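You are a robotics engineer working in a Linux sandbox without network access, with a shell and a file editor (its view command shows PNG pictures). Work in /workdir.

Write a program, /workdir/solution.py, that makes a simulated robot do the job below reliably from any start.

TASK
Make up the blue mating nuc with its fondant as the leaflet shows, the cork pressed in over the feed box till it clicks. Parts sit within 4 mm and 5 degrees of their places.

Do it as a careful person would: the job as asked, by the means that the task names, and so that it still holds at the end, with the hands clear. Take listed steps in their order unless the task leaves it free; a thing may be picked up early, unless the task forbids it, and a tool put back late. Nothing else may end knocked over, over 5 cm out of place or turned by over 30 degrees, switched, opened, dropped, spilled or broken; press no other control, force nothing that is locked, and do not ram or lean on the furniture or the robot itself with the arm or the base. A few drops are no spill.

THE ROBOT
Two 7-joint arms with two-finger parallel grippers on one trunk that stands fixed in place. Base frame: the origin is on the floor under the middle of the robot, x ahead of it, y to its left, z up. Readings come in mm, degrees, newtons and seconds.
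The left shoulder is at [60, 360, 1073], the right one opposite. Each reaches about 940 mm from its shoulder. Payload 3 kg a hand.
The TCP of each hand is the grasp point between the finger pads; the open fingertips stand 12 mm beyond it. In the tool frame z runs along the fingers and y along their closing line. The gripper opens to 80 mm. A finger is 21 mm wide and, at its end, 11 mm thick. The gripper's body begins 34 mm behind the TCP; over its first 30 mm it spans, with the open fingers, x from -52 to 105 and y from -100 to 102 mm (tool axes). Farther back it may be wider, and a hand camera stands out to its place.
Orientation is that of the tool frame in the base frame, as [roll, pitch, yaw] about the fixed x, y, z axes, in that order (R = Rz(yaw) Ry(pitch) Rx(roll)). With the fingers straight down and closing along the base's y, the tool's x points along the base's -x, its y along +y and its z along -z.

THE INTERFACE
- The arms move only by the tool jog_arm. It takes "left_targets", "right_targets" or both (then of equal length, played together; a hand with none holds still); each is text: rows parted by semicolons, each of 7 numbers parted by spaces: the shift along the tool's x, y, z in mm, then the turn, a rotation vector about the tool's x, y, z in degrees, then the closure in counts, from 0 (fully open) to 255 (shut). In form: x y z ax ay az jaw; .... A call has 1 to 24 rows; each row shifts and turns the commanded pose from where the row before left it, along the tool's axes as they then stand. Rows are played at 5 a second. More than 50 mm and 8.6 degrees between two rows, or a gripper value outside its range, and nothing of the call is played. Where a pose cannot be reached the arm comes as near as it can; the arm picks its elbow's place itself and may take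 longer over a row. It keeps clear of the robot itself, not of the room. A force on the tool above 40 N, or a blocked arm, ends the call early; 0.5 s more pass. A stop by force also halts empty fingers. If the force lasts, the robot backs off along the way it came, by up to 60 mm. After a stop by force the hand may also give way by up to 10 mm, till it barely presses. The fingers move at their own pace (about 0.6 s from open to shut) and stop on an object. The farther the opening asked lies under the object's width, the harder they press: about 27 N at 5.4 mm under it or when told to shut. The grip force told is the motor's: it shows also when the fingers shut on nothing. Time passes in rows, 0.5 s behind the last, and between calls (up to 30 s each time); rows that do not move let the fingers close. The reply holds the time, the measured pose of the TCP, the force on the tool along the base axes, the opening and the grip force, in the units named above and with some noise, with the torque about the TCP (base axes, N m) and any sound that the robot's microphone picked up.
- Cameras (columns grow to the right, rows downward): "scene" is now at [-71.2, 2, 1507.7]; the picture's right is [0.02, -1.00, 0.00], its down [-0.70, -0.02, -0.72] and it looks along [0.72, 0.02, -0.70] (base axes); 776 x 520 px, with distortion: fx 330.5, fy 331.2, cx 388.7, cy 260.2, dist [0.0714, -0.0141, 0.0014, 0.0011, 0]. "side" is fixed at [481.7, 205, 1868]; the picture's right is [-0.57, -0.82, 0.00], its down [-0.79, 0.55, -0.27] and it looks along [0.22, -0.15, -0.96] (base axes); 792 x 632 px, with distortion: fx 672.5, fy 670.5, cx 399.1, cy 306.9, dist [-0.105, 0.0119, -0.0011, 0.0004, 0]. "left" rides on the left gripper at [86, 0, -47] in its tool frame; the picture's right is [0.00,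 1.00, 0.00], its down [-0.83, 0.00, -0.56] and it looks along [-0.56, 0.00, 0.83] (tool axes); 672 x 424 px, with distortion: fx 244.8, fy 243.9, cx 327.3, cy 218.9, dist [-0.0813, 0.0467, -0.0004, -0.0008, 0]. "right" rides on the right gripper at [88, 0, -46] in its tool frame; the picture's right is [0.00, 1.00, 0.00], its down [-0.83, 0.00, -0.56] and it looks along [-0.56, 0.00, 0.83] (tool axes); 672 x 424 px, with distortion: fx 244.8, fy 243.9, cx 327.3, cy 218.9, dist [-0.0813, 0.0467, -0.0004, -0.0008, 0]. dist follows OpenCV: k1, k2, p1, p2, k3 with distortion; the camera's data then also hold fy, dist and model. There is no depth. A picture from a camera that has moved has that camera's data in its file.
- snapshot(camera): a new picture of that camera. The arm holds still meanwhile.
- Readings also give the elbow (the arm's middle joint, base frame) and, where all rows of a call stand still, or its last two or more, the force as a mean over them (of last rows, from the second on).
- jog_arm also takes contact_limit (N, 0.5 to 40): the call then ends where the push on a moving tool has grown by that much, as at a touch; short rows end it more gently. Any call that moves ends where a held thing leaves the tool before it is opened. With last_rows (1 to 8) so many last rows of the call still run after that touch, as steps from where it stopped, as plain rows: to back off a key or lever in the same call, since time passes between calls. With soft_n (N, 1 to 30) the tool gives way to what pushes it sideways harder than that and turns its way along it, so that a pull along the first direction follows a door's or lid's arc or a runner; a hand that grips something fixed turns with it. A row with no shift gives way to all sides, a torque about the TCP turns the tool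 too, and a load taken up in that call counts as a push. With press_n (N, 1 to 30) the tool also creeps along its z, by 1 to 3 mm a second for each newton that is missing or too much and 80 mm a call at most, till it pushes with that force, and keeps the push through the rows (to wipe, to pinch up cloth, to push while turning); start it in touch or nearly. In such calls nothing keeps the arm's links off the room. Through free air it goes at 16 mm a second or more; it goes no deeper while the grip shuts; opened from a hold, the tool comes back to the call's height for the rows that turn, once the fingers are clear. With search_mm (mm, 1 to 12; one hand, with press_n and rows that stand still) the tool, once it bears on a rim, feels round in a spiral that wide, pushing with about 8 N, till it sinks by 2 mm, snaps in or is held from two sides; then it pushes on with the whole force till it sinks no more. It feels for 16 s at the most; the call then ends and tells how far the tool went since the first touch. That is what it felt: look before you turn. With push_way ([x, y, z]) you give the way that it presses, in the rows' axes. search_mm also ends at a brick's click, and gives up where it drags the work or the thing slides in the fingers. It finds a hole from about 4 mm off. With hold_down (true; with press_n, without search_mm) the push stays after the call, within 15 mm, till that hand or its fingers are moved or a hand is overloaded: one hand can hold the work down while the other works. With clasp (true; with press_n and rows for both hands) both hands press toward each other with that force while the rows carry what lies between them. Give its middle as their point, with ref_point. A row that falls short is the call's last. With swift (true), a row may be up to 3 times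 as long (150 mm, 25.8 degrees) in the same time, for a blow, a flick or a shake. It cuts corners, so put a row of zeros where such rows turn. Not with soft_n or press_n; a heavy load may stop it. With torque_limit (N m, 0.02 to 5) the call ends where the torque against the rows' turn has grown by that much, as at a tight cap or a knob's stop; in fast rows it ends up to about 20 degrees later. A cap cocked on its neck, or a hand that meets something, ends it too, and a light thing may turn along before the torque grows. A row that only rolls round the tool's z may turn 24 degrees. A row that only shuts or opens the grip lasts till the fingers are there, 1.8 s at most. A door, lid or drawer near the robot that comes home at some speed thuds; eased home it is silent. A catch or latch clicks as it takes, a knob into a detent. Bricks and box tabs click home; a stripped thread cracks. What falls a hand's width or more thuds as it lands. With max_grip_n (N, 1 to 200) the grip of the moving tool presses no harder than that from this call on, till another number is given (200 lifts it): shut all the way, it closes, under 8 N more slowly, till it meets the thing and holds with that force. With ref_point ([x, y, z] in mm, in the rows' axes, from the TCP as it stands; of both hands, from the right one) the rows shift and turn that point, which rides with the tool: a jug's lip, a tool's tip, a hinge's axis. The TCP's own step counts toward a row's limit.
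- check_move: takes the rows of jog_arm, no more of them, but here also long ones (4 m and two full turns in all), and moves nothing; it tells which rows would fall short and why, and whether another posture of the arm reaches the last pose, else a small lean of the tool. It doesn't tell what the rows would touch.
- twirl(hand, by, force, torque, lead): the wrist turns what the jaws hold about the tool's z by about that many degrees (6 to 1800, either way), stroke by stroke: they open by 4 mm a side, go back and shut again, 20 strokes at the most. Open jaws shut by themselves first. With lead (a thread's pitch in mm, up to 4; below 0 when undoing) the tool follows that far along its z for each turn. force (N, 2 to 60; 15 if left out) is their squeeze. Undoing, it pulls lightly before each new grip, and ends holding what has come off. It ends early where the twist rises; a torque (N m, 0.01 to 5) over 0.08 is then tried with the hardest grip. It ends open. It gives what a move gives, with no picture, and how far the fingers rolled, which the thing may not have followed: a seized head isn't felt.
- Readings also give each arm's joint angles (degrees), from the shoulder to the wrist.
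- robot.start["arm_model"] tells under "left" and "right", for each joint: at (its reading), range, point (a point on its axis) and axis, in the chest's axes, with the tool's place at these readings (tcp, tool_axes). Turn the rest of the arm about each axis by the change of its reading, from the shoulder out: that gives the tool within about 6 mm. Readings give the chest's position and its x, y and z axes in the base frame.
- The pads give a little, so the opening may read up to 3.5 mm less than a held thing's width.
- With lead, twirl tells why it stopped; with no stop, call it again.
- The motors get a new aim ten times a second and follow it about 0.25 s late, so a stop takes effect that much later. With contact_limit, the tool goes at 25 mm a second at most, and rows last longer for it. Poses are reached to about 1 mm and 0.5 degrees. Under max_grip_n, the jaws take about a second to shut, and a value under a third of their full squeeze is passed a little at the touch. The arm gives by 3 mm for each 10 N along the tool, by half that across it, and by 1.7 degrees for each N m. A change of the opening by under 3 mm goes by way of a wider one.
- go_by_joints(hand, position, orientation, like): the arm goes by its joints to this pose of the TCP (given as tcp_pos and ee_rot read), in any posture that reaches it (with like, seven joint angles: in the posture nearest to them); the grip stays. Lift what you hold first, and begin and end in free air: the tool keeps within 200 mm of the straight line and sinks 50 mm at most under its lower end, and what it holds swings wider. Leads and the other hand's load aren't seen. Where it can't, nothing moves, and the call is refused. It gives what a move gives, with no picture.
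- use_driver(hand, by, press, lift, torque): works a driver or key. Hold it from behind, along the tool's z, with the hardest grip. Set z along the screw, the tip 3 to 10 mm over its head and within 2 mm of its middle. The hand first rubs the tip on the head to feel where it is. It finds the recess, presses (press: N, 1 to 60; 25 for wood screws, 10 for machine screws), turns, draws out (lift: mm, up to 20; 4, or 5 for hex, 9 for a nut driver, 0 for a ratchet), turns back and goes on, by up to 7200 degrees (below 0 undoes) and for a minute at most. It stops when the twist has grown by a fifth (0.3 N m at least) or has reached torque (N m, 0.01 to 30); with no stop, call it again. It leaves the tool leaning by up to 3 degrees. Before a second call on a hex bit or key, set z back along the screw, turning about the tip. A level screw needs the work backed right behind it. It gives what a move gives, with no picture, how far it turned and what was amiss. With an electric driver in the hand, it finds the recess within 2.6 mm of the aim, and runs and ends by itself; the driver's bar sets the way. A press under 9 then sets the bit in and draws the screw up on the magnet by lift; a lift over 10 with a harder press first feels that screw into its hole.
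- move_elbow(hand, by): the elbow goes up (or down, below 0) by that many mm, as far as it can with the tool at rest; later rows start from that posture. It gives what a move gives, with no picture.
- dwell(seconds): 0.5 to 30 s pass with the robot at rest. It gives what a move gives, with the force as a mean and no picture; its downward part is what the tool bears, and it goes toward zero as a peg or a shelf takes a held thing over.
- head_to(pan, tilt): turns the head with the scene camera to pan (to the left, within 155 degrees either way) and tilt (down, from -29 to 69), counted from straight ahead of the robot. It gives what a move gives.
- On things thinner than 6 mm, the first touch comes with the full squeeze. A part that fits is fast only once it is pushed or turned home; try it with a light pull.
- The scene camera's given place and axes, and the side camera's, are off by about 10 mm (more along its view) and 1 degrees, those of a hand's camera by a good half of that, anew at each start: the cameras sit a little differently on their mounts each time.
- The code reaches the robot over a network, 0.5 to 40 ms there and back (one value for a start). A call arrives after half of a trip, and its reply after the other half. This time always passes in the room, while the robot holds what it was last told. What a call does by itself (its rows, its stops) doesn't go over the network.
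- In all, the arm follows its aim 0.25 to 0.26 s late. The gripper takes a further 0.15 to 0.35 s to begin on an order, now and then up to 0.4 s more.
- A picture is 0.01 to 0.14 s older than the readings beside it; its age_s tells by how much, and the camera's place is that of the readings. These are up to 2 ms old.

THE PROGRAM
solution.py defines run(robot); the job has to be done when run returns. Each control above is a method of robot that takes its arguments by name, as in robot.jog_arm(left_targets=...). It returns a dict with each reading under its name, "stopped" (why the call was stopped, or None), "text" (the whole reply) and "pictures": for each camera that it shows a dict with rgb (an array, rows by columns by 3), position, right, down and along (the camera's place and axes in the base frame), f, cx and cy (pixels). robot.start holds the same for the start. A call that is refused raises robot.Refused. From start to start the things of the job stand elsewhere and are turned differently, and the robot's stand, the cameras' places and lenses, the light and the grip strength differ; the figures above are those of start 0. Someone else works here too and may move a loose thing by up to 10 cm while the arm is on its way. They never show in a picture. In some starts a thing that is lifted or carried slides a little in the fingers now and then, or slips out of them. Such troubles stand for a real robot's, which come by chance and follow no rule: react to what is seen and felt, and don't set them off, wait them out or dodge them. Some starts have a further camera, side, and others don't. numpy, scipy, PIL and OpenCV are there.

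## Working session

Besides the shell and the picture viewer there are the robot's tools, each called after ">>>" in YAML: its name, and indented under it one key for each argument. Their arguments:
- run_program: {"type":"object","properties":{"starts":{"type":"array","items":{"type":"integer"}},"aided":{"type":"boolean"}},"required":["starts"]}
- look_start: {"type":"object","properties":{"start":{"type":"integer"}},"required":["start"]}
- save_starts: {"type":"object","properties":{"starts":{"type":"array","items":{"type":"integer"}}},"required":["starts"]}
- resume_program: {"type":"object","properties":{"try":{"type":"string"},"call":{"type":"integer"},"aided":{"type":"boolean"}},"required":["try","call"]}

Start 0 reads:
time: 0.0
left_tcp_pos: [456.4, 258.6, 1100.8]
left_ee_rot: [180.0, 0.0, -180.0]
left_ft_force: [-1.1, -0.1, 0.1]
left_torque: [-0.01, 0.05, 0.01]
left_gripper_width: 79.9
left_grasp_force: 0.0
left_joint angles: [5.5, -25.8, 7.9, 140.3, 3.8, 65.4, 11.1]
left_elbow: [-6.0, 355.4, 1391.3]
right_tcp_pos: [496.9, -139.4, 1099.8]
right_ee_rot: [180.0, 0.0, 180.0]
right_ft_force: [-0.6, 0.1, -0.3]
right_torque: [0.0, -0.02, 0.02]
right_gripper_width: 79.9
right_grasp_force: 0.1
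right_joint angles: [20.0, -11.3, 6.5, 126.9, 1.4, 64.3, 25.7]
right_elbow: [72.0, -345.9, 1397.5]
chest position: [0.2, -0.1, 1073.1]
chest axes: [[1.0, 0.0, 0.0], [0.0, 1.0, 0.0], [0.0, 0.0, 1.0]]
head pan, tilt: [1.3, 44.2]
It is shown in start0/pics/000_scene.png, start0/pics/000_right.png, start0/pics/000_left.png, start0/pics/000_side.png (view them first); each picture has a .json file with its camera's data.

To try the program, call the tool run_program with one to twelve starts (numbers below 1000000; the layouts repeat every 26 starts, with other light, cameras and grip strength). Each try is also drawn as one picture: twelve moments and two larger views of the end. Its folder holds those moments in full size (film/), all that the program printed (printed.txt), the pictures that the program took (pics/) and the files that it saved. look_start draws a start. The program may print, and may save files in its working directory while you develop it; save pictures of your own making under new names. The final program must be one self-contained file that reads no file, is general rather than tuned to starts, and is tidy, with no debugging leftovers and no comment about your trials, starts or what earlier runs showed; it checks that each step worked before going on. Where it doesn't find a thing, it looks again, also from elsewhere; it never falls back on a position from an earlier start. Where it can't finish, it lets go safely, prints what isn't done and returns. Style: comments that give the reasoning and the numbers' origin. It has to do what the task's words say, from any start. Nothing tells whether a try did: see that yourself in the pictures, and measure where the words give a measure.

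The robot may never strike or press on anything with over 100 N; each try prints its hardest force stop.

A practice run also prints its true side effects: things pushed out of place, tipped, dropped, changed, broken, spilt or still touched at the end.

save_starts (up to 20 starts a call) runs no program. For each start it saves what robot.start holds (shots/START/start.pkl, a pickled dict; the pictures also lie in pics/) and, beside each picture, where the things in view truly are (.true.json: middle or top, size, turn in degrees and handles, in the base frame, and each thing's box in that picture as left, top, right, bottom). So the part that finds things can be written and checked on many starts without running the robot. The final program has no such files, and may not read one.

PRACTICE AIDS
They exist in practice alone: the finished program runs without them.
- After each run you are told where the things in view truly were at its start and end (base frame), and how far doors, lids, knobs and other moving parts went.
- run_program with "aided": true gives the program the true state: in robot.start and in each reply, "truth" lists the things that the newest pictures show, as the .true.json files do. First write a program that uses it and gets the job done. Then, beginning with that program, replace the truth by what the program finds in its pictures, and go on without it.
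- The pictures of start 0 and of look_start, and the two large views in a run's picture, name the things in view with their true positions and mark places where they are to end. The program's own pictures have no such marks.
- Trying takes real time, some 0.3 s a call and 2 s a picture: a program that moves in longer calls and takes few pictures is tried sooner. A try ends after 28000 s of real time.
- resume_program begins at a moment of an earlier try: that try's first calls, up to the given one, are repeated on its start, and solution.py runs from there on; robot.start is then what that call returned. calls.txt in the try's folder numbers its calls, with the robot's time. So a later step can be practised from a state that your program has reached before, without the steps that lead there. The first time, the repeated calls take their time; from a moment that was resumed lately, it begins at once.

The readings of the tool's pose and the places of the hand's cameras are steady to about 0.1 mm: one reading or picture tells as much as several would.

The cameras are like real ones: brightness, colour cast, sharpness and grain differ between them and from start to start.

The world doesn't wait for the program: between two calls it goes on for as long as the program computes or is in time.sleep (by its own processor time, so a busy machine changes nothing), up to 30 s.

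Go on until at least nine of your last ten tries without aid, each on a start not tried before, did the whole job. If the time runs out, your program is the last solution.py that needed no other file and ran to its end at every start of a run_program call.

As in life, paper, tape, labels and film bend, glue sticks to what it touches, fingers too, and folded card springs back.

```bash
cd /workdir; ls -laR . | head -50; cat start0/pics/*.json; nproc; free -g
```

```text
.:
total 16
drwxr-xr-x  4 agent agent 4096 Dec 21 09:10 .
drwxr-xr-x 22 root  root  4096 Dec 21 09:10 ..
drwxr-xr-x  2 agent agent 4096 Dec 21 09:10 pics
drwxr-xr-x  3 agent agent 4096 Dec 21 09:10 start0

./pics:
total 8
drwxr-xr-x 2 agent agent 4096 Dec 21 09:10 .
drwxr-xr-x 4 agent agent 4096 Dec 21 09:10 ..

./start0:
total 12
drwxr-xr-x 3 agent agent 4096 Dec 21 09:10 .
drwxr-xr-x 4 agent agent 4096 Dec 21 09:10 ..
drwxr-xr-x 2 agent agent 4096 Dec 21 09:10 pics

./start0/pics:
total 1824
drwxr-xr-x 2 agent agent   4096 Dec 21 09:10 .
drwxr-xr-x 3 agent agent   4096 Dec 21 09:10 ..
-rw-r--r-- 1 agent agent    274 Jan  1  1970 000_left.json
-rw-r--r-- 1 agent agent 346726 Jan  1  1970 000_left.png
-rw-r--r-- 1 agent agent    275 Jan  1  1970 000_right.json
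-rw-r--r-- 1 agent agent 357971 Jan  1  1970 000_right.png
-rw-r--r-- 1 agent agent    272 Jan  1  1970 000_scene.json
-rw-r--r-- 1 agent agent 490644 Jan  1  1970 000_scene.png
-rw-r--r-- 1 agent agent    273 Jan  1  1970 000_side.json
-rw-r--r-- 1 agent agent 640333 Jan  1  1970 000_side.png
{"position": [371.8, 259.6, 1148.6], "right": [-0.0007, 1.0, -0.0016], "down": [0.8266, 0.0015, 0.5628], "along": [0.5628, -0.001, -0.8266], "f": 244.8, "cx": 327.3, "cy": 218.9, "fy": 243.9, "dist": [-0.0813, 0.0467, -0.0004, -0.0008, 0], "model": "radial", "age_s": 0.046}{"position": [409.0, -139.9, 1147.8], "right": [-0.001, 1.0, -0.0013], "down": [0.8265, 0.0015, 0.5628], "along": [0.5628, -0.0005, -0.8265], "f": 244.8, "cx": 327.3, "cy": 218.9, "fy": 243.9, "dist": [-0.0813, 0.0467, -0.0004, -0.0008, 0], "model": "radial", "age_s": 0.021}{"position": [-71.2, 2.0, 1507.7], "right": [0.0222, -0.9998, 0.0], "down": [-0.6965, -0.0155, -0.7174], "along": [0.7172, 0.0159, -0.6967], "f": 330.5, "cx": 388.7, "cy": 260.2, "fy": 331.2, "dist": [0.0714, -0.0141, 0.0014, 0.0011, 0], "model": "radial", "age_s": 0.045}{"position": [481.7, 205.0, 1868.0], "right": [-0.5674, -0.8234, 0.0], "down": [-0.7938, 0.547, -0.2658], "along": [0.2189, -0.1508, -0.964], "f": 672.5, "cx": 399.1, "cy": 306.9, "fy": 670.5, "dist": [-0.105, 0.0119, -0.0011, 0.0004, 0], "model": "radial", "age_s": 0.079}2
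               total        used        free      shared  buff/cache   available
Mem:               3           0           3           0           0           3
Swap:              0           0           0
```

View /workdir/start0/pics/000_scene.png

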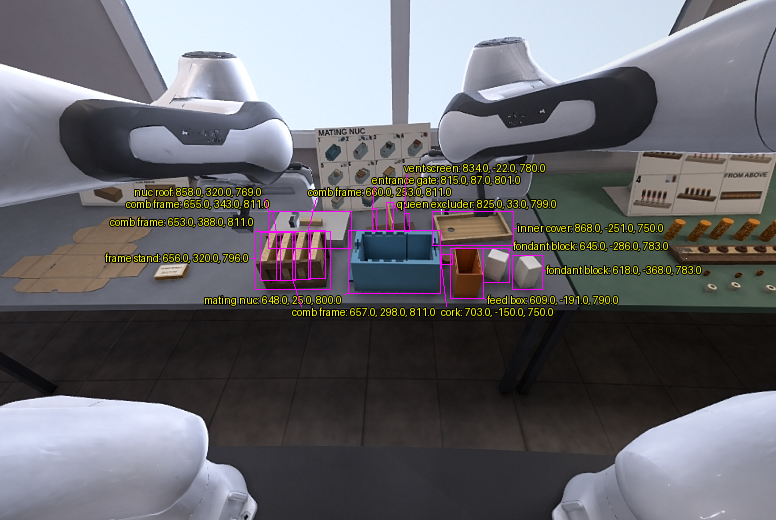

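View /workdir/start0/pics/000_right.png

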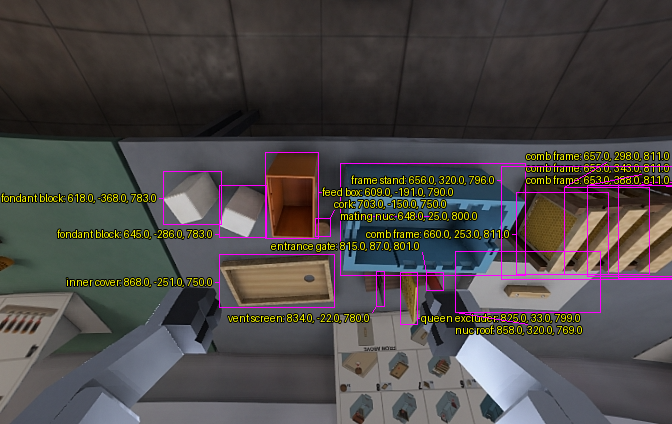

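View /workdir/start0/pics/000_left.png

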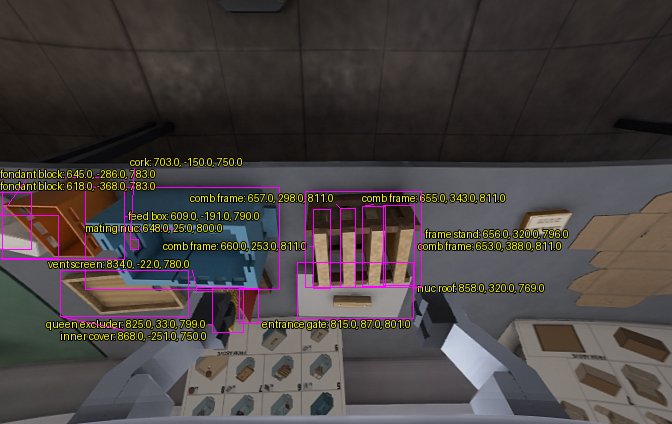

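View /workdir/start0/pics/000_side.png

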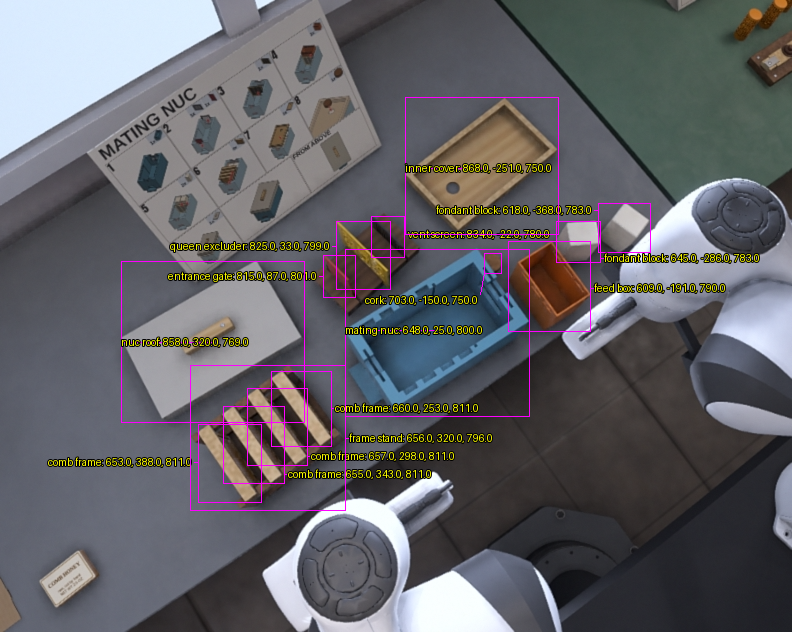

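>>> save_starts:
  starts: [0,1,2,3,4,5,6,7,8,9,10,11,12]

```text
shots/0: start.pkl, pics/000_scene.true.json, pics/000_right.true.json, pics/000_left.true.json, pics/000_side.true.json
shots/1: start.pkl, pics/000_scene.true.json, pics/000_right.true.json, pics/000_left.true.json, pics/000_side.true.json
shots/2: start.pkl, pics/000_scene.true.json, pics/000_right.true.json, pics/000_left.true.json, pics/000_side.true.json
shots/3: start.pkl, pics/000_scene.true.json, pics/000_right.true.json, pics/000_left.true.json, pics/000_side.true.json
shots/4: start.pkl, pics/000_scene.true.json, pics/000_right.true.json, pics/000_left.true.json, pics/000_side.true.json
shots/5: start.pkl, pics/000_scene.true.json, pics/000_right.true.json, pics/000_left.true.json, pics/000_side.true.json
shots/6: start.pkl, pics/000_scene.true.json, pics/000_right.true.json, pics/000_left.true.json, pics/000_side.true.json
shots/7: start.pkl, pics/000_scene.true.json, pics/000_right.true.json, pics/000_left.true.json, pics/000_side.true.json
shots/8: start.pkl, pics/000_scene.true.json, pics/000_right.true.json, pics/000_left.true.json, pics/000_side.true.json
shots/9: start.pkl, pics/000_scene.true.json, pics/000_right.true.json, pics/000_left.true.json, pics/000_side.true.json
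shots/10: start.pkl, pics/000_scene.true.json, pics/000_right.true.json, pics/000_left.true.json, pics/000_side.true.json
shots/11: start.pkl, pics/000_scene.true.json, pics/000_right.true.json, pics/000_left.true.json, pics/000_side.true.json
shots/12: start.pkl, pics/000_scene.true.json, pics/000_right.true.json, pics/000_left.true.json, pics/000_side.true.json
```

```bash
cd /workdir; ls -R shots | head -40; cat shots/0/pics/*scene.true.json; python3 -c "
import pickle;d=pickle.load(open('shots/0/start.pkl','rb'))
for k,v in d.items():
    if k!='pictures': print(k,':',v)
print({k:{a:(b if a!='rgb' else b.shape) for a,b in v.items()} for k,v in d['pictures'].items()})
"; python3 -c "import cv2,scipy,numpy,sys;print(cv2.__version__,scipy.__version__,numpy.__version__,sys.version)"; pip list 2>/dev/null
```

```text
shots:
0
1
10
11
12
2
3
4
5
6
7
8
9

shots/0:
pics
start.pkl

shots/0/pics:
000_left.json
000_left.png
000_left.true.json
000_right.json
000_right.png
000_right.true.json
000_scene.json
000_scene.png
000_scene.true.json
000_side.json
000_side.png
000_side.true.json

shots/1:
pics
start.pkl

shots/1/pics:
000_left.json
000_left.png
{"time_s": 0.0, "things": [{"name": "mating nuc", "centre": [648.0, 25.0, 800.0], "size": [270.0, 142.0, 120.0], "yaw": -92.0, "tilt": 0, "foot_top_z": [740.0, 860.0], "box": [348, 230, 440, 293]}, {"name": "comb frame", "centre": [653.0, 388.0, 811.0], "size": [20.0, 126.0, 94.0], "yaw": -87.0, "tilt": 0, "foot_top_z": [764.0, 858.0], "box": [260, 232, 280, 280]}, {"name": "comb frame", "centre": [655.0, 343.0, 811.0], "size": [20.0, 126.0, 94.0], "yaw": -87.0, "tilt": 0, "foot_top_z": [764.0, 858.0], "box": [276, 232, 295, 280]}, {"name": "comb frame", "centre": [657.0, 298.0, 811.0], "size": [20.0, 126.0, 94.0], "yaw": -87.0, "tilt":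 0, "foot_top_z": [764.0, 858.0], "box": [292, 231, 310, 279]}, {"name": "comb frame", "centre": [660.0, 253.0, 811.0], "size": [20.0, 126.0, 94.0], "yaw": -87.0, "tilt": 0, "foot_top_z": [764.0, 858.0], "box": [308, 230, 325, 278]}, {"name": "entrance gate", "centre": [815.0, 87.0, 801.0], "size": [3.0, 56.0, 110.0], "yaw": -80.0, "tilt": 2, "foot_top_z": [746.0, 856.0], "box": [372, 208, 376, 231]}, {"name": "queen excluder", "centre": [825.0, 33.0, 799.0], "size": [3.0, 118.0, 106.0], "yaw": -80.0, "tilt": 2, "foot_top_z": [746.0, 852.0], "box": [386, 202, 393, 231]}, {"name": "vent screen", "centre": [834.0, -22.0, 780.0], "size": [3.0, 76.0, 68.0], "yaw": -80.0, "tilt": 2, "foot_top_z": [746.0, 814.0], "box": [404, 213, 409, 231]}, {"name": "feed box", "centre": [609.0, -191.0, 790.0], "size": [68.0, 108.0, 100.0], "yaw": -92.0, "tilt": 0, "foot_top_z": [740.0, 840.0], "box": [450, 248, 483, 298]}, {"name": "fondant block", "centre": [618.0, -368.0, 783.0], "size": [52.0, 42.0, 86.0], "yaw": -164.0, "tilt": 0, "foot_top_z": [740.0, 826.0], "box": [512, 255, 542, 289]}, {"name": "fondant block", "centre": [645.0, -286.0, 783.0], "size": [52.0, 42.0, 86.0], "yaw": -120.0, "tilt": 0, "foot_top_z": [740.0, 826.0], "box": [483, 248, 509, 282]}, {"name": "inner cover", "centre": [868.0, -251.0, 750.0], "size": [246.0, 142.0, 21.0], "yaw": 96.0, "tilt": 0, "foot_top_z": [740.0, 761.0], "box": [432, 211, 513, 245]}, {"name": "nuc roof", "centre": [858.0, 320.0, 769.0], "size": [262.0, 158.0, 58.0], "yaw": 87.0, "tilt": 0, "foot_top_z": [740.0, 798.0], "box": [268, 211, 351, 248]}, {"name": "cork", "centre": [703.0, -150.0, 750.0], "size": [34.0, 34.0, 20.0], "yaw": -82.0, "tilt": 0, "foot_top_z": [740.0, 760.0], "box": [441, 254, 452, 264]}, {"name": "frame stand", "centre":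 [656.0, 320.0, 796.0], "size": [180.0, 132.0, 112.0], "yaw": -87.0, "tilt": 0, "foot_top_z": [740.0, 852.0], "box": [255, 231, 330, 289]}]}stopped : None
text : time: 0.0
left_tcp_pos: [456.4, 258.6, 1100.8]
left_ee_rot: [180.0, 0.0, -180.0]
left_ft_force: [-1.1, -0.1, 0.1]
left_torque: [-0.01, 0.05, 0.01]
left_gripper_width: 79.9
left_grasp_force: 0.0
left_joint angles: [5.5, -25.8, 7.9, 140.3, 3.8, 65.4, 11.1]
left_elbow: [-6.0, 355.4, 1391.3]
right_tcp_pos: [496.9, -139.4, 1099.8]
right_ee_rot: [180.0, 0.0, 180.0]
right_ft_force: [-0.6, 0.1, -0.3]
right_torque: [0.0, -0.02, 0.02]
right_gripper_width: 79.9
right_grasp_force: 0.1
right_joint angles: [20.0, -11.3, 6.5, 126.9, 1.4, 64.3, 25.7]
right_elbow: [72.0, -345.9, 1397.5]
chest position: [0.2, -0.1, 1073.1]
chest axes: [[1.0, 0.0, 0.0], [0.0, 1.0, 0.0], [0.0, 0.0, 1.0]]
head pan, tilt: [1.3, 44.2]
time : 0.0
left_tcp_pos : [456.4, 258.6, 1100.8]
left_ee_rot : [180.0, 0.0, -180.0]
left_ft_force : [-1.1, -0.1, 0.1]
left_torque : [-0.01, 0.05, 0.01]
left_gripper_width : 79.9
left_grasp_force : 0.0
left_joint angles : [5.5, -25.8, 7.9, 140.3, 3.8, 65.4, 11.1]
left_elbow : [-6.0, 355.4, 1391.3]
right_tcp_pos : [496.9, -139.4, 1099.8]
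right_ee_rot : [180.0, 0.0, 180.0]
right_ft_force : [-0.6, 0.1, -0.3]
right_torque : [0.0, -0.02, 0.02]
right_gripper_width : 79.9
right_grasp_force : 0.1
right_joint angles : [20.0, -11.3, 6.5, 126.9, 1.4, 64.3, 25.7]
right_elbow : [72.0, -345.9, 1397.5]
chest position : [0.2, -0.1, 1073.1]
chest axes : [[1.0, 0.0, 0.0], [0.0, 1.0, 0.0], [0.0, 0.0, 1.0]]
head pan, tilt : [1.3, 44.2]
arm_model : {'left': {'at': [5.55, -25.83, 7.94, 140.3, 3.79, 65.36, 11.12], 'range': [[-164.0, 164.0], [-99.0, 99.0], [-164.0, 164.0], [6.0, 174.0], [-164.0, 164.0], [-33.0, 179.0], [-209.0, 119.0]], 'point': [[60.0, 360.0, 0.0], [60.0, 360.0, 0.0], [-77.0, 373.3, 284.4], [-4.9, 354.9, 320.0], [370.2, 275.6, 234.8], [370.2, 275.6, 234.8], [456.5, 258.6, 127.8]], 'axis': [[0.0, 0.0, -1.0], [0.0967, 0.9953, 0.0], [0.4337, -0.0421, -0.9001], [0.2195, 0.9738, 0.0601], [-0.8919, 0.1753, 0.4169], [0.1928, 0.9812, 0.0], [0.0, 0.0, 1.0]], 'slides': [False, False, False, False, False, False, False], 'tcp': [456.5, 258.6, 27.8], 'tool_axes': [[-1.0, 0.0, 0.0], [0.0, 1.0, 0.0], [0.0, 0.0, -1.0]]}, 'right': {'at': [19.96, -11.26, 6.47, 126.86, 1.41, 64.34, 25.69], 'range': [[-164.0, 164.0], [-99.0, 99.0], [-164.0, 164.0], [6.0, 174.0], [-164.0, 164.0], [-33.0, 179.0], [-209.0, 119.0]], 'point': [[60.0, -360.0, 0.0], [60.0, -360.0, 0.0], [2.0, -381.1, 309.9], [74.4, -344.9, 325.9], [417.6, -177.5, 234.0], [417.6, -177.5, 234.0], [496.9, -139.4, 127.0]], 'axis': [[0.0, 0.0, 1.0], [-0.3413, 0.94, 0.0], [-0.1836, -0.0667, 0.9807], [-0.4429, 0.8963, -0.022], [0.8123, 0.3908, -0.433], [-0.4335, 0.9012, 0.0001], [0.0, 0.0001, -1.0]], 'slides': [False, False, False, False, False, False, False], 'tcp': [496.9, -139.4, 27.0], 'tool_axes': [[-1.0, 0.0, 0.0], [0.0, 1.0, 0.0001], [0.0, 0.0001, -1.0]]}}
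{'scene': {'position': array([ -71.2,    2. , 1507.7]), 'right': array([ 0.0222, -0.9998,  0.    ]), 'down': array([-0.6965, -0.0155, -0.7174]), 'along': array([ 0.7172,  0.0159, -0.6967]), 'f': 330.5, 'cx': 388.7, 'cy': 260.2, 'fy': 331.2, 'dist': array([ 0.0714, -0.0141,  0.0014,  0.0011,  0.    ]), 'model': 'radial', 'age_s': 0.045, 'rgb': (520, 776, 3)}, 'right': {'position': array([ 409. , -139.9, 1147.8]), 'right': array([-0.001 ,  1.    , -0.0013]), 'down': array([0.8265, 0.0015, 0.5628]), 'along': array([ 5.628e-01, -5.000e-04, -8.265e-01]), 'f': 244.8, 'cx': 327.3, 'cy': 218.9, 'fy': 243.9, 'dist': array([-0.0813,  0.0467, -0.0004, -0.0008,  0.    ]), 'model': 'radial', 'age_s': 0.021, 'rgb': (424, 672, 3)}, 'left': {'position': array([ 371.8,  259.6, 1148.6]), 'right': array([-7.0e-04,  1.0e+00, -1.6e-03]), 'down': array([0.8266, 0.0015, 0.5628]), 'along': array([ 0.5628, -0.001 , -0.8266]), 'f': 244.8, 'cx': 327.3, 'cy': 218.9, 'fy': 243.9, 'dist': array([-0.0813,  0.0467, -0.0004, -0.0008,  0.    ]), 'model': 'radial', 'age_s': 0.046, 'rgb': (424, 672, 3)}, 'side': {'position': array([ 481.7,  205. , 1868. ]), 'right': array([-0.5674, -0.8234,  0.    ]), 'down': array([-0.7938,  0.547 , -0.2658]), 'along': array([ 0.2189, -0.1508, -0.964 ]), 'f': 672.5, 'cx': 399.1, 'cy': 306.9, 'fy': 670.5, 'dist': array([-0.105 ,  0.0119, -0.0011,  0.0004,  0.    ]), 'model': 'radial', 'age_s': 0.079, 'rgb': (632, 792, 3)}}
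4.12.0 1.16.1 2.3.5 3.13.15 (main, Aug  5 2026, 12:25:43) [GCC 15.3.0]
```

>>> save_starts:
  starts: [13,14,15,16,17,18,19,20,21,22,23,24,25]

```text
shots/13: start.pkl, pics/000_scene.true.json, pics/000_right.true.json, pics/000_left.true.json, pics/000_side.true.json
shots/14: start.pkl, pics/000_scene.true.json, pics/000_right.true.json, pics/000_left.true.json, pics/000_side.true.json
shots/15: start.pkl, pics/000_scene.true.json, pics/000_right.true.json, pics/000_left.true.json, pics/000_side.true.json
shots/16: start.pkl, pics/000_scene.true.json, pics/000_right.true.json, pics/000_left.true.json, pics/000_side.true.json
shots/17: start.pkl, pics/000_scene.true.json, pics/000_right.true.json, pics/000_left.true.json, pics/000_side.true.json
shots/18: start.pkl, pics/000_scene.true.json, pics/000_right.true.json, pics/000_left.true.json, pics/000_side.true.json
shots/19: start.pkl, pics/000_scene.true.json, pics/000_right.true.json, pics/000_left.true.json, pics/000_side.true.json
shots/20: start.pkl, pics/000_scene.true.json, pics/000_right.true.json, pics/000_left.true.json, pics/000_side.true.json
shots/21: start.pkl, pics/000_scene.true.json, pics/000_right.true.json, pics/000_left.true.json, pics/000_side.true.json
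shots/22: start.pkl, pics/000_scene.true.json, pics/000_right.true.json, pics/000_left.true.json, pics/000_side.true.json
shots/23: start.pkl, pics/000_scene.true.json, pics/000_right.true.json, pics/000_left.true.json, pics/000_side.true.json
shots/24: start.pkl, pics/000_scene.true.json, pics/000_right.true.json, pics/000_left.true.json, pics/000_side.true.json
shots/25: start.pkl, pics/000_scene.true.json, pics/000_right.true.json, pics/000_left.true.json, pics/000_side.true.json
```

```bash
cd /workdir; mkdir -p tmp; python3 -c "
import cv2,numpy as np
im=cv2.imread('shots/0/pics/000_side.png')
c=im[0:290,70:400]
cv2.imwrite('tmp/leaf.png',cv2.resize(c,None,fx=4,fy=4,interpolation=cv2.INTER_CUBIC))
c=im[80:520,110:660]
cv2.imwrite('tmp/all.png',cv2.resize(c,None,fx=2.5,fy=2.5,interpolation=cv2.INTER_CUBIC))
"
python3 - <<'E'
import json,glob,os
for s in range(26):
    th={}
    f=sorted(glob.glob(f'shots/{s}/pics/*true.json'))
    T=[]
    for g in f:
        for t in json.load(open(g))['things']:
            k=(t['name'],tuple(t['centre']))
            th[k]=t
    print('--',s,[os.path.basename(x) for x in f])
    if s<8:
      for k,t in sorted(th.items()):
        print('   ',t['name'],t['centre'],t['size'],t['yaw'],t['tilt'],t['foot_top_z'], {a:b for a,b in t.items() if a not in('name','centre','size','yaw','tilt','foot_top_z','box')})
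E
```

```text
-- 0 ['000_left.true.json', '000_right.true.json', '000_scene.true.json', '000_side.true.json']
    comb frame [653.0, 388.0, 811.0] [20.0, 126.0, 94.0] -87.0 0 [764.0, 858.0] {}
    comb frame [655.0, 343.0, 811.0] [20.0, 126.0, 94.0] -87.0 0 [764.0, 858.0] {}
    comb frame [657.0, 298.0, 811.0] [20.0, 126.0, 94.0] -87.0 0 [764.0, 858.0] {}
    comb frame [660.0, 253.0, 811.0] [20.0, 126.0, 94.0] -87.0 0 [764.0, 858.0] {}
    cork [703.0, -150.0, 750.0] [34.0, 34.0, 20.0] -82.0 0 [740.0, 760.0] {}
    entrance gate [815.0, 87.0, 801.0] [3.0, 56.0, 110.0] -80.0 2 [746.0, 856.0] {}
    feed box [609.0, -191.0, 790.0] [68.0, 108.0, 100.0] -92.0 0 [740.0, 840.0] {}
    fondant block [618.0, -368.0, 783.0] [52.0, 42.0, 86.0] -164.0 0 [740.0, 826.0] {}
    fondant block [645.0, -286.0, 783.0] [52.0, 42.0, 86.0] -120.0 0 [740.0, 826.0] {}
    frame stand [656.0, 320.0, 796.0] [180.0, 132.0, 112.0] -87.0 0 [740.0, 852.0] {}
    inner cover [868.0, -251.0, 750.0] [246.0, 142.0, 21.0] 96.0 0 [740.0, 761.0] {}
    mating nuc [648.0, 25.0, 800.0] [270.0, 142.0, 120.0] -92.0 0 [740.0, 860.0] {}
    nuc roof [858.0, 320.0, 769.0] [262.0, 158.0, 58.0] 87.0 0 [740.0, 798.0] {}
    queen excluder [825.0, 33.0, 799.0] [3.0, 118.0, 106.0] -80.0 2 [746.0, 852.0] {}
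    vent screen [834.0, -22.0, 780.0] [3.0, 76.0, 68.0] -80.0 2 [746.0, 814.0] {}
-- 1 ['000_left.true.json', '000_right.true.json', '000_scene.true.json', '000_side.true.json']
    comb frame [630.0, 403.0, 811.0] [20.0, 126.0, 94.0] -83.0 0 [764.0, 858.0] {}
    comb frame [635.0, 358.0, 811.0] [20.0, 126.0, 94.0] -83.0 0 [764.0, 858.0] {}
    comb frame [641.0, 314.0, 811.0] [20.0, 126.0, 94.0] -83.0 0 [764.0, 858.0] {}
    comb frame [647.0, 269.0, 811.0] [20.0, 126.0, 94.0] -83.0 0 [764.0, 858.0] {}
    cork [609.0, -236.0, 750.0] [34.0, 34.0, 20.0] -169.0 0 [740.0, 760.0] {}
    entrance gate [828.0, 118.0, 801.0] [3.0, 56.0, 110.0] -87.0 2 [746.0, 856.0] {}
    feed box [716.0, -277.0, 790.0] [68.0, 108.0, 100.0] 15.0 0 [740.0, 840.0] {}
    fondant block [704.0, -171.0, 783.0] [52.0, 42.0, 86.0] 179.0 0 [740.0, 826.0] {}
    fondant block [774.0, -409.0, 783.0] [52.0, 42.0, 86.0] -121.0 0 [740.0, 826.0] {}
    frame stand [638.0, 336.0, 796.0] [180.0, 132.0, 112.0] -83.0 0 [740.0, 852.0] {}
    inner cover [889.0, -185.0, 750.0] [246.0, 142.0, 21.0] -84.0 0 [740.0, 761.0] {}
    mating nuc [644.0, 18.0, 800.0] [270.0, 142.0, 120.0] -99.0 0 [740.0, 860.0] {}
    nuc roof [860.0, 364.0, 769.0] [262.0, 158.0, 58.0] -75.0 0 [740.0, 798.0] {}
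    queen excluder [830.0, 63.0, 799.0] [3.0, 118.0, 106.0] -87.0 2 [746.0, 852.0] {}
    vent screen [833.0, 8.0, 780.0] [3.0, 76.0, 68.0] -87.0 2 [746.0, 814.0] {}
-- 2 ['000_left.true.json', '000_right.true.json', '000_scene.true.json', '000_side.true.json']
    comb frame [646.0, 153.0, 811.0] [20.0, 126.0, 94.0] -91.0 0 [764.0, 858.0] {}
    comb frame [647.0, 198.0, 811.0] [20.0, 126.0, 94.0] -91.0 0 [764.0, 858.0] {}
    comb frame [648.0, 243.0, 811.0] [20.0, 126.0, 94.0] -91.0 0 [764.0, 858.0] {}
    comb frame [649.0, 288.0, 811.0] [20.0, 126.0, 94.0] -91.0 0 [764.0, 858.0] {}
    cork [593.0, -512.0, 750.0] [34.0, 34.0, 20.0] -120.0 0 [740.0, 760.0] {}
    entrance gate [839.0, -8.0, 801.0] [3.0, 56.0, 110.0] -62.0 2 [746.0, 856.0] {}
    feed box [648.0, -268.0, 790.0] [68.0, 108.0, 100.0] -75.0 0 [740.0, 840.0] {}
    fondant block [623.0, -356.0, 783.0] [52.0, 42.0, 86.0] 179.0 0 [740.0, 826.0] {}
    fondant block [642.0, -445.0, 783.0] [52.0, 42.0, 86.0] -180.0 0 [740.0, 826.0] {}
    frame stand [647.0, 221.0, 796.0] [180.0, 132.0, 112.0] -91.0 0 [740.0, 852.0] {}
    inner cover [840.0, -372.0, 750.0] [246.0, 142.0, 21.0] -99.0 0 [740.0, 761.0] {}
    mating nuc [645.0, -66.0, 800.0] [270.0, 142.0, 120.0] -92.0 0 [740.0, 860.0] {}
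    nuc roof [822.0, 296.0, 769.0] [262.0, 158.0, 58.0] 93.0 0 [740.0, 798.0] {}
    queen excluder [865.0, -56.0, 799.0] [3.0, 118.0, 106.0] -62.0 2 [746.0, 852.0] {}
    vent screen [891.0, -106.0, 780.0] [3.0, 76.0, 68.0] -62.0 2 [746.0, 814.0] {}
-- 3 ['000_left.true.json', '000_right.true.json', '000_scene.true.json', '000_side.true.json']
    comb frame [642.0, 325.0, 811.0] [20.0, 126.0, 94.0] -83.0 0 [764.0, 858.0] {}
    comb frame [648.0, 280.0, 811.0] [20.0, 126.0, 94.0] -83.0 0 [764.0, 858.0] {}
    comb frame [653.0, 236.0, 811.0] [20.0, 126.0, 94.0] -83.0 0 [764.0, 858.0] {}
    comb frame [659.0, 191.0, 811.0] [20.0, 126.0, 94.0] -83.0 0 [764.0, 858.0] {}
    cork [605.0, -455.0, 750.0] [34.0, 34.0, 20.0] 57.0 0 [740.0, 760.0] {}
    entrance gate [837.0, 24.0, 801.0] [3.0, 56.0, 110.0] -90.0 2 [746.0, 856.0] {}
    feed box [629.0, -281.0, 790.0] [68.0, 108.0, 100.0] 96.0 0 [740.0, 840.0] {}
    fondant block [595.0, -371.0, 783.0] [52.0, 42.0, 86.0] -24.0 0 [740.0, 826.0] {}
    fondant block [629.0, -546.0, 783.0] [52.0, 42.0, 86.0] -45.0 0 [740.0, 826.0] {}
    frame stand [651.0, 258.0, 796.0] [180.0, 132.0, 112.0] -83.0 0 [740.0, 852.0] {}
    inner cover [843.0, -437.0, 750.0] [246.0, 142.0, 21.0] -4.0 0 [740.0, 761.0] {}
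    mating nuc [676.0, -74.0, 800.0] [270.0, 142.0, 120.0] -94.0 0 [740.0, 860.0] {}
    nuc roof [829.0, 291.0, 769.0] [262.0, 158.0, 58.0] 89.0 0 [740.0, 798.0] {}
    queen excluder [836.0, -31.0, 799.0] [3.0, 118.0, 106.0] -90.0 2 [746.0, 852.0] {}
    slotted block [836.0, -33.0, 753.0] [170.0, 90.0, 26.0] -90.0 0 [740.0, 766.0] {}
    vent screen [836.0, -87.0, 780.0] [3.0, 76.0, 68.0] -90.0 2 [746.0, 814.0] {}
-- 4 ['000_left.true.json', '000_right.true.json', '000_scene.true.json', '000_side.true.json']
    comb frame [634.0, 461.0, 811.0] [20.0, 126.0, 94.0] -82.0 0 [764.0, 858.0] {}
    comb frame [640.0, 416.0, 811.0] [20.0, 126.0, 94.0] -82.0 0 [764.0, 858.0] {}
    comb frame [646.0, 372.0, 811.0] [20.0, 126.0, 94.0] -82.0 0 [764.0, 858.0] {}
    comb frame [652.0, 327.0, 811.0] [20.0, 126.0, 94.0] -82.0 0 [764.0, 858.0] {}
    cork [752.0, -308.0, 750.0] [34.0, 34.0, 20.0] -99.0 0 [740.0, 760.0] {}
    entrance gate [813.0, 153.0, 801.0] [3.0, 56.0, 110.0] -83.0 2 [746.0, 856.0] {}
    feed box [693.0, -112.0, 790.0] [68.0, 108.0, 100.0] 81.0 0 [740.0, 840.0] {}
    fondant block [644.0, -288.0, 783.0] [52.0, 42.0, 86.0] -85.0 0 [740.0, 826.0] {}
    fondant block [730.0, -208.0, 783.0] [52.0, 42.0, 86.0] -39.0 0 [740.0, 826.0] {}
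    frame stand [643.0, 394.0, 796.0] [180.0, 132.0, 112.0] -82.0 0 [740.0, 852.0] {}
    inner cover [902.0, -148.0, 750.0] [246.0, 142.0, 21.0] 92.0 0 [740.0, 761.0] {}
    mating nuc [636.0, 104.0, 800.0] [270.0, 142.0, 120.0] -87.0 0 [740.0, 860.0] {}
    nuc roof [875.0, 364.0, 769.0] [262.0, 158.0, 58.0] -97.0 0 [740.0, 798.0] {}
    queen excluder [819.0, 98.0, 799.0] [3.0, 118.0, 106.0] -83.0 2 [746.0, 852.0] {}
    vent screen [826.0, 43.0, 780.0] [3.0, 76.0, 68.0] -83.0 2 [746.0, 814.0] {}
-- 5 ['000_left.true.json', '000_right.true.json', '000_scene.true.json', '000_side.true.json']
    comb frame [653.0, 142.0, 811.0] [20.0, 126.0, 94.0] -95.0 0 [764.0, 858.0] {}
    comb frame [658.0, 186.0, 811.0] [20.0, 126.0, 94.0] -95.0 0 [764.0, 858.0] {}
    comb frame [662.0, 231.0, 811.0] [20.0, 126.0, 94.0] -95.0 0 [764.0, 858.0] {}
    comb frame [666.0, 276.0, 811.0] [20.0, 126.0, 94.0] -95.0 0 [764.0, 858.0] {}
    cork [735.0, -419.0, 750.0] [34.0, 34.0, 20.0] 38.0 0 [740.0, 760.0] {}
    entrance gate [861.0, -9.0, 801.0] [3.0, 56.0, 110.0] -81.0 2 [746.0, 856.0] {}
    feed box [612.0, -350.0, 790.0] [68.0, 108.0, 100.0] 173.0 0 [740.0, 840.0] {}
    fondant block [654.0, -472.0, 783.0] [52.0, 42.0, 86.0] -83.0 0 [740.0, 826.0] {}
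    fondant block [702.0, -247.0, 783.0] [52.0, 42.0, 86.0] 72.0 0 [740.0, 826.0] {}
    frame stand [660.0, 209.0, 796.0] [180.0, 132.0, 112.0] -95.0 0 [740.0, 852.0] {}
    inner cover [857.0, -339.0, 750.0] [246.0, 142.0, 21.0] -91.0 0 [740.0, 761.0] {}
    mating nuc [638.0, -58.0, 800.0] [270.0, 142.0, 120.0] -88.0 0 [740.0, 860.0] {}
    nuc roof [839.0, 194.0, 769.0] [262.0, 158.0, 58.0] -92.0 0 [740.0, 798.0] {}
    queen excluder [870.0, -64.0, 799.0] [3.0, 118.0, 106.0] -81.0 2 [746.0, 852.0] {}
    slotted block [870.0, -66.0, 753.0] [170.0, 90.0, 26.0] -81.0 0 [740.0, 766.0] {}
    vent screen [879.0, -119.0, 780.0] [3.0, 76.0, 68.0] -81.0 2 [746.0, 814.0] {}
-- 6 ['000_left.true.json', '000_right.true.json', '000_scene.true.json', '000_side.true.json']
    comb frame [621.0, 301.0, 811.0] [20.0, 126.0, 94.0] -81.0 0 [764.0, 858.0] {}
    comb frame [629.0, 257.0, 811.0] [20.0, 126.0, 94.0] -81.0 0 [764.0, 858.0] {}
    comb frame [636.0, 212.0, 811.0] [20.0, 126.0, 94.0] -81.0 0 [764.0, 858.0] {}
    comb frame [643.0, 168.0, 811.0] [20.0, 126.0, 94.0] -81.0 0 [764.0, 858.0] {}
    cork [623.0, -491.0, 750.0] [34.0, 34.0, 20.0] 117.0 0 [740.0, 760.0] {}
    entrance gate [805.0, -34.0, 801.0] [3.0, 56.0, 110.0] -87.0 2 [746.0, 856.0] {}
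    feed box [658.0, -256.0, 790.0] [68.0, 108.0, 100.0] -76.0 0 [740.0, 840.0] {}
    fondant block [557.0, -288.0, 783.0] [52.0, 42.0, 86.0] 89.0 0 [740.0, 826.0] {}
    fondant block [709.0, -356.0, 783.0] [52.0, 42.0, 86.0] -147.0 0 [740.0, 826.0] {}
    frame stand [632.0, 235.0, 796.0] [180.0, 132.0, 112.0] -81.0 0 [740.0, 852.0] {}
    inner cover [851.0, -429.0, 750.0] [246.0, 142.0, 21.0] 90.0 0 [740.0, 761.0] {}
    mating nuc [632.0, -59.0, 800.0] [270.0, 142.0, 120.0] -91.0 0 [740.0, 860.0] {}
    nuc roof [889.0, 169.0, 769.0] [262.0, 158.0, 58.0] 81.0 0 [740.0, 798.0] {}
    queen excluder [807.0, -89.0, 799.0] [3.0, 118.0, 106.0] -87.0 2 [746.0, 852.0] {}
    slotted block [807.0, -91.0, 753.0] [170.0, 90.0, 26.0] -87.0 0 [740.0, 766.0] {}
    vent screen [810.0, -145.0, 780.0] [3.0, 76.0, 68.0] -87.0 2 [746.0, 814.0] {}
-- 7 ['000_left.true.json', '000_right.true.json', '000_scene.true.json', '000_side.true.json']
    comb frame [663.0, 289.0, 811.0] [20.0, 126.0, 94.0] -92.0 0 [764.0, 858.0] {}
    comb frame [665.0, 334.0, 811.0] [20.0, 126.0, 94.0] -92.0 0 [764.0, 858.0] {}
    comb frame [667.0, 379.0, 811.0] [20.0, 126.0, 94.0] -92.0 0 [764.0, 858.0] {}
    comb frame [668.0, 424.0, 811.0] [20.0, 126.0, 94.0] -92.0 0 [764.0, 858.0] {}
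    cork [632.0, -399.0, 750.0] [34.0, 34.0, 20.0] 81.0 0 [740.0, 760.0] {}
    entrance gate [834.0, 33.0, 801.0] [3.0, 56.0, 110.0] -71.0 2 [746.0, 856.0] {}
    feed box [628.0, -155.0, 790.0] [68.0, 108.0, 100.0] -87.0 0 [740.0, 840.0] {}
    fondant block [650.0, -325.0, 783.0] [52.0, 42.0, 86.0] -70.0 0 [740.0, 826.0] {}
    fondant block [667.0, -250.0, 783.0] [52.0, 42.0, 86.0] -162.0 0 [740.0, 826.0] {}
    frame stand [666.0, 356.0, 796.0] [180.0, 132.0, 112.0] -92.0 0 [740.0, 852.0] {}
    inner cover [839.0, -295.0, 750.0] [246.0, 142.0, 21.0] -110.0 0 [740.0, 761.0] {}
    mating nuc [654.0, 39.0, 800.0] [270.0, 142.0, 120.0] -92.0 0 [740.0, 860.0] {}
    nuc roof [855.0, 308.0, 769.0] [262.0, 158.0, 58.0] -92.0 0 [740.0, 798.0] {}
    queen excluder [852.0, -20.0, 799.0] [3.0, 118.0, 106.0] -71.0 2 [746.0, 852.0] {}
    vent screen [871.0, -72.0, 780.0] [3.0, 76.0, 68.0] -71.0 2 [746.0, 814.0] {}
-- 8 ['000_left.true.json', '000_right.true.json', '000_scene.true.json', '000_side.true.json']
-- 9 ['000_left.true.json', '000_right.true.json', '000_scene.true.json', '000_side.true.json']
-- 10 ['000_left.true.json', '000_right.true.json', '000_scene.true.json', '000_side.true.json']
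-- 11 ['000_left.true.json', '000_right.true.json', '000_scene.true.json', '000_side.true.json']
-- 12 ['000_left.true.json', '000_right.true.json', '000_scene.true.json', '000_side.true.json']
-- 13 ['000_left.true.json', '000_right.true.json', '000_scene.true.json', '000_side.true.json']
-- 14 ['000_left.true.json', '000_right.true.json', '000_scene.true.json', '000_side.true.json']
-- 15 ['000_left.true.json', '000_right.true.json', '000_scene.true.json', '000_side.true.json']
-- 16 ['000_left.true.json', '000_right.true.json', '000_scene.true.json', '000_side.true.json']
-- 17 ['000_left.true.json', '000_right.true.json', '000_scene.true.json', '000_side.true.json']
-- 18 ['000_left.true.json', '000_right.true.json', '000_scene.true.json', '000_side.true.json']
-- 19 ['000_left.true.json', '000_right.true.json', '000_scene.true.json', '000_side.true.json']
-- 20 ['000_left.true.json', '000_right.true.json', '000_scene.true.json', '000_side.true.json']
-- 21 ['000_left.true.json', '000_right.true.json', '000_scene.true.json', '000_side.true.json']
-- 22 ['000_left.true.json', '000_right.true.json', '000_scene.true.json', '000_side.true.json']
-- 23 ['000_left.true.json', '000_right.true.json', '000_scene.true.json', '000_side.true.json']
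-- 24 ['000_left.true.json', '000_right.true.json', '000_scene.true.json', '000_side.true.json']
-- 25 ['000_left.true.json', '000_right.true.json', '000_scene.true.json', '000_side.true.json']
```

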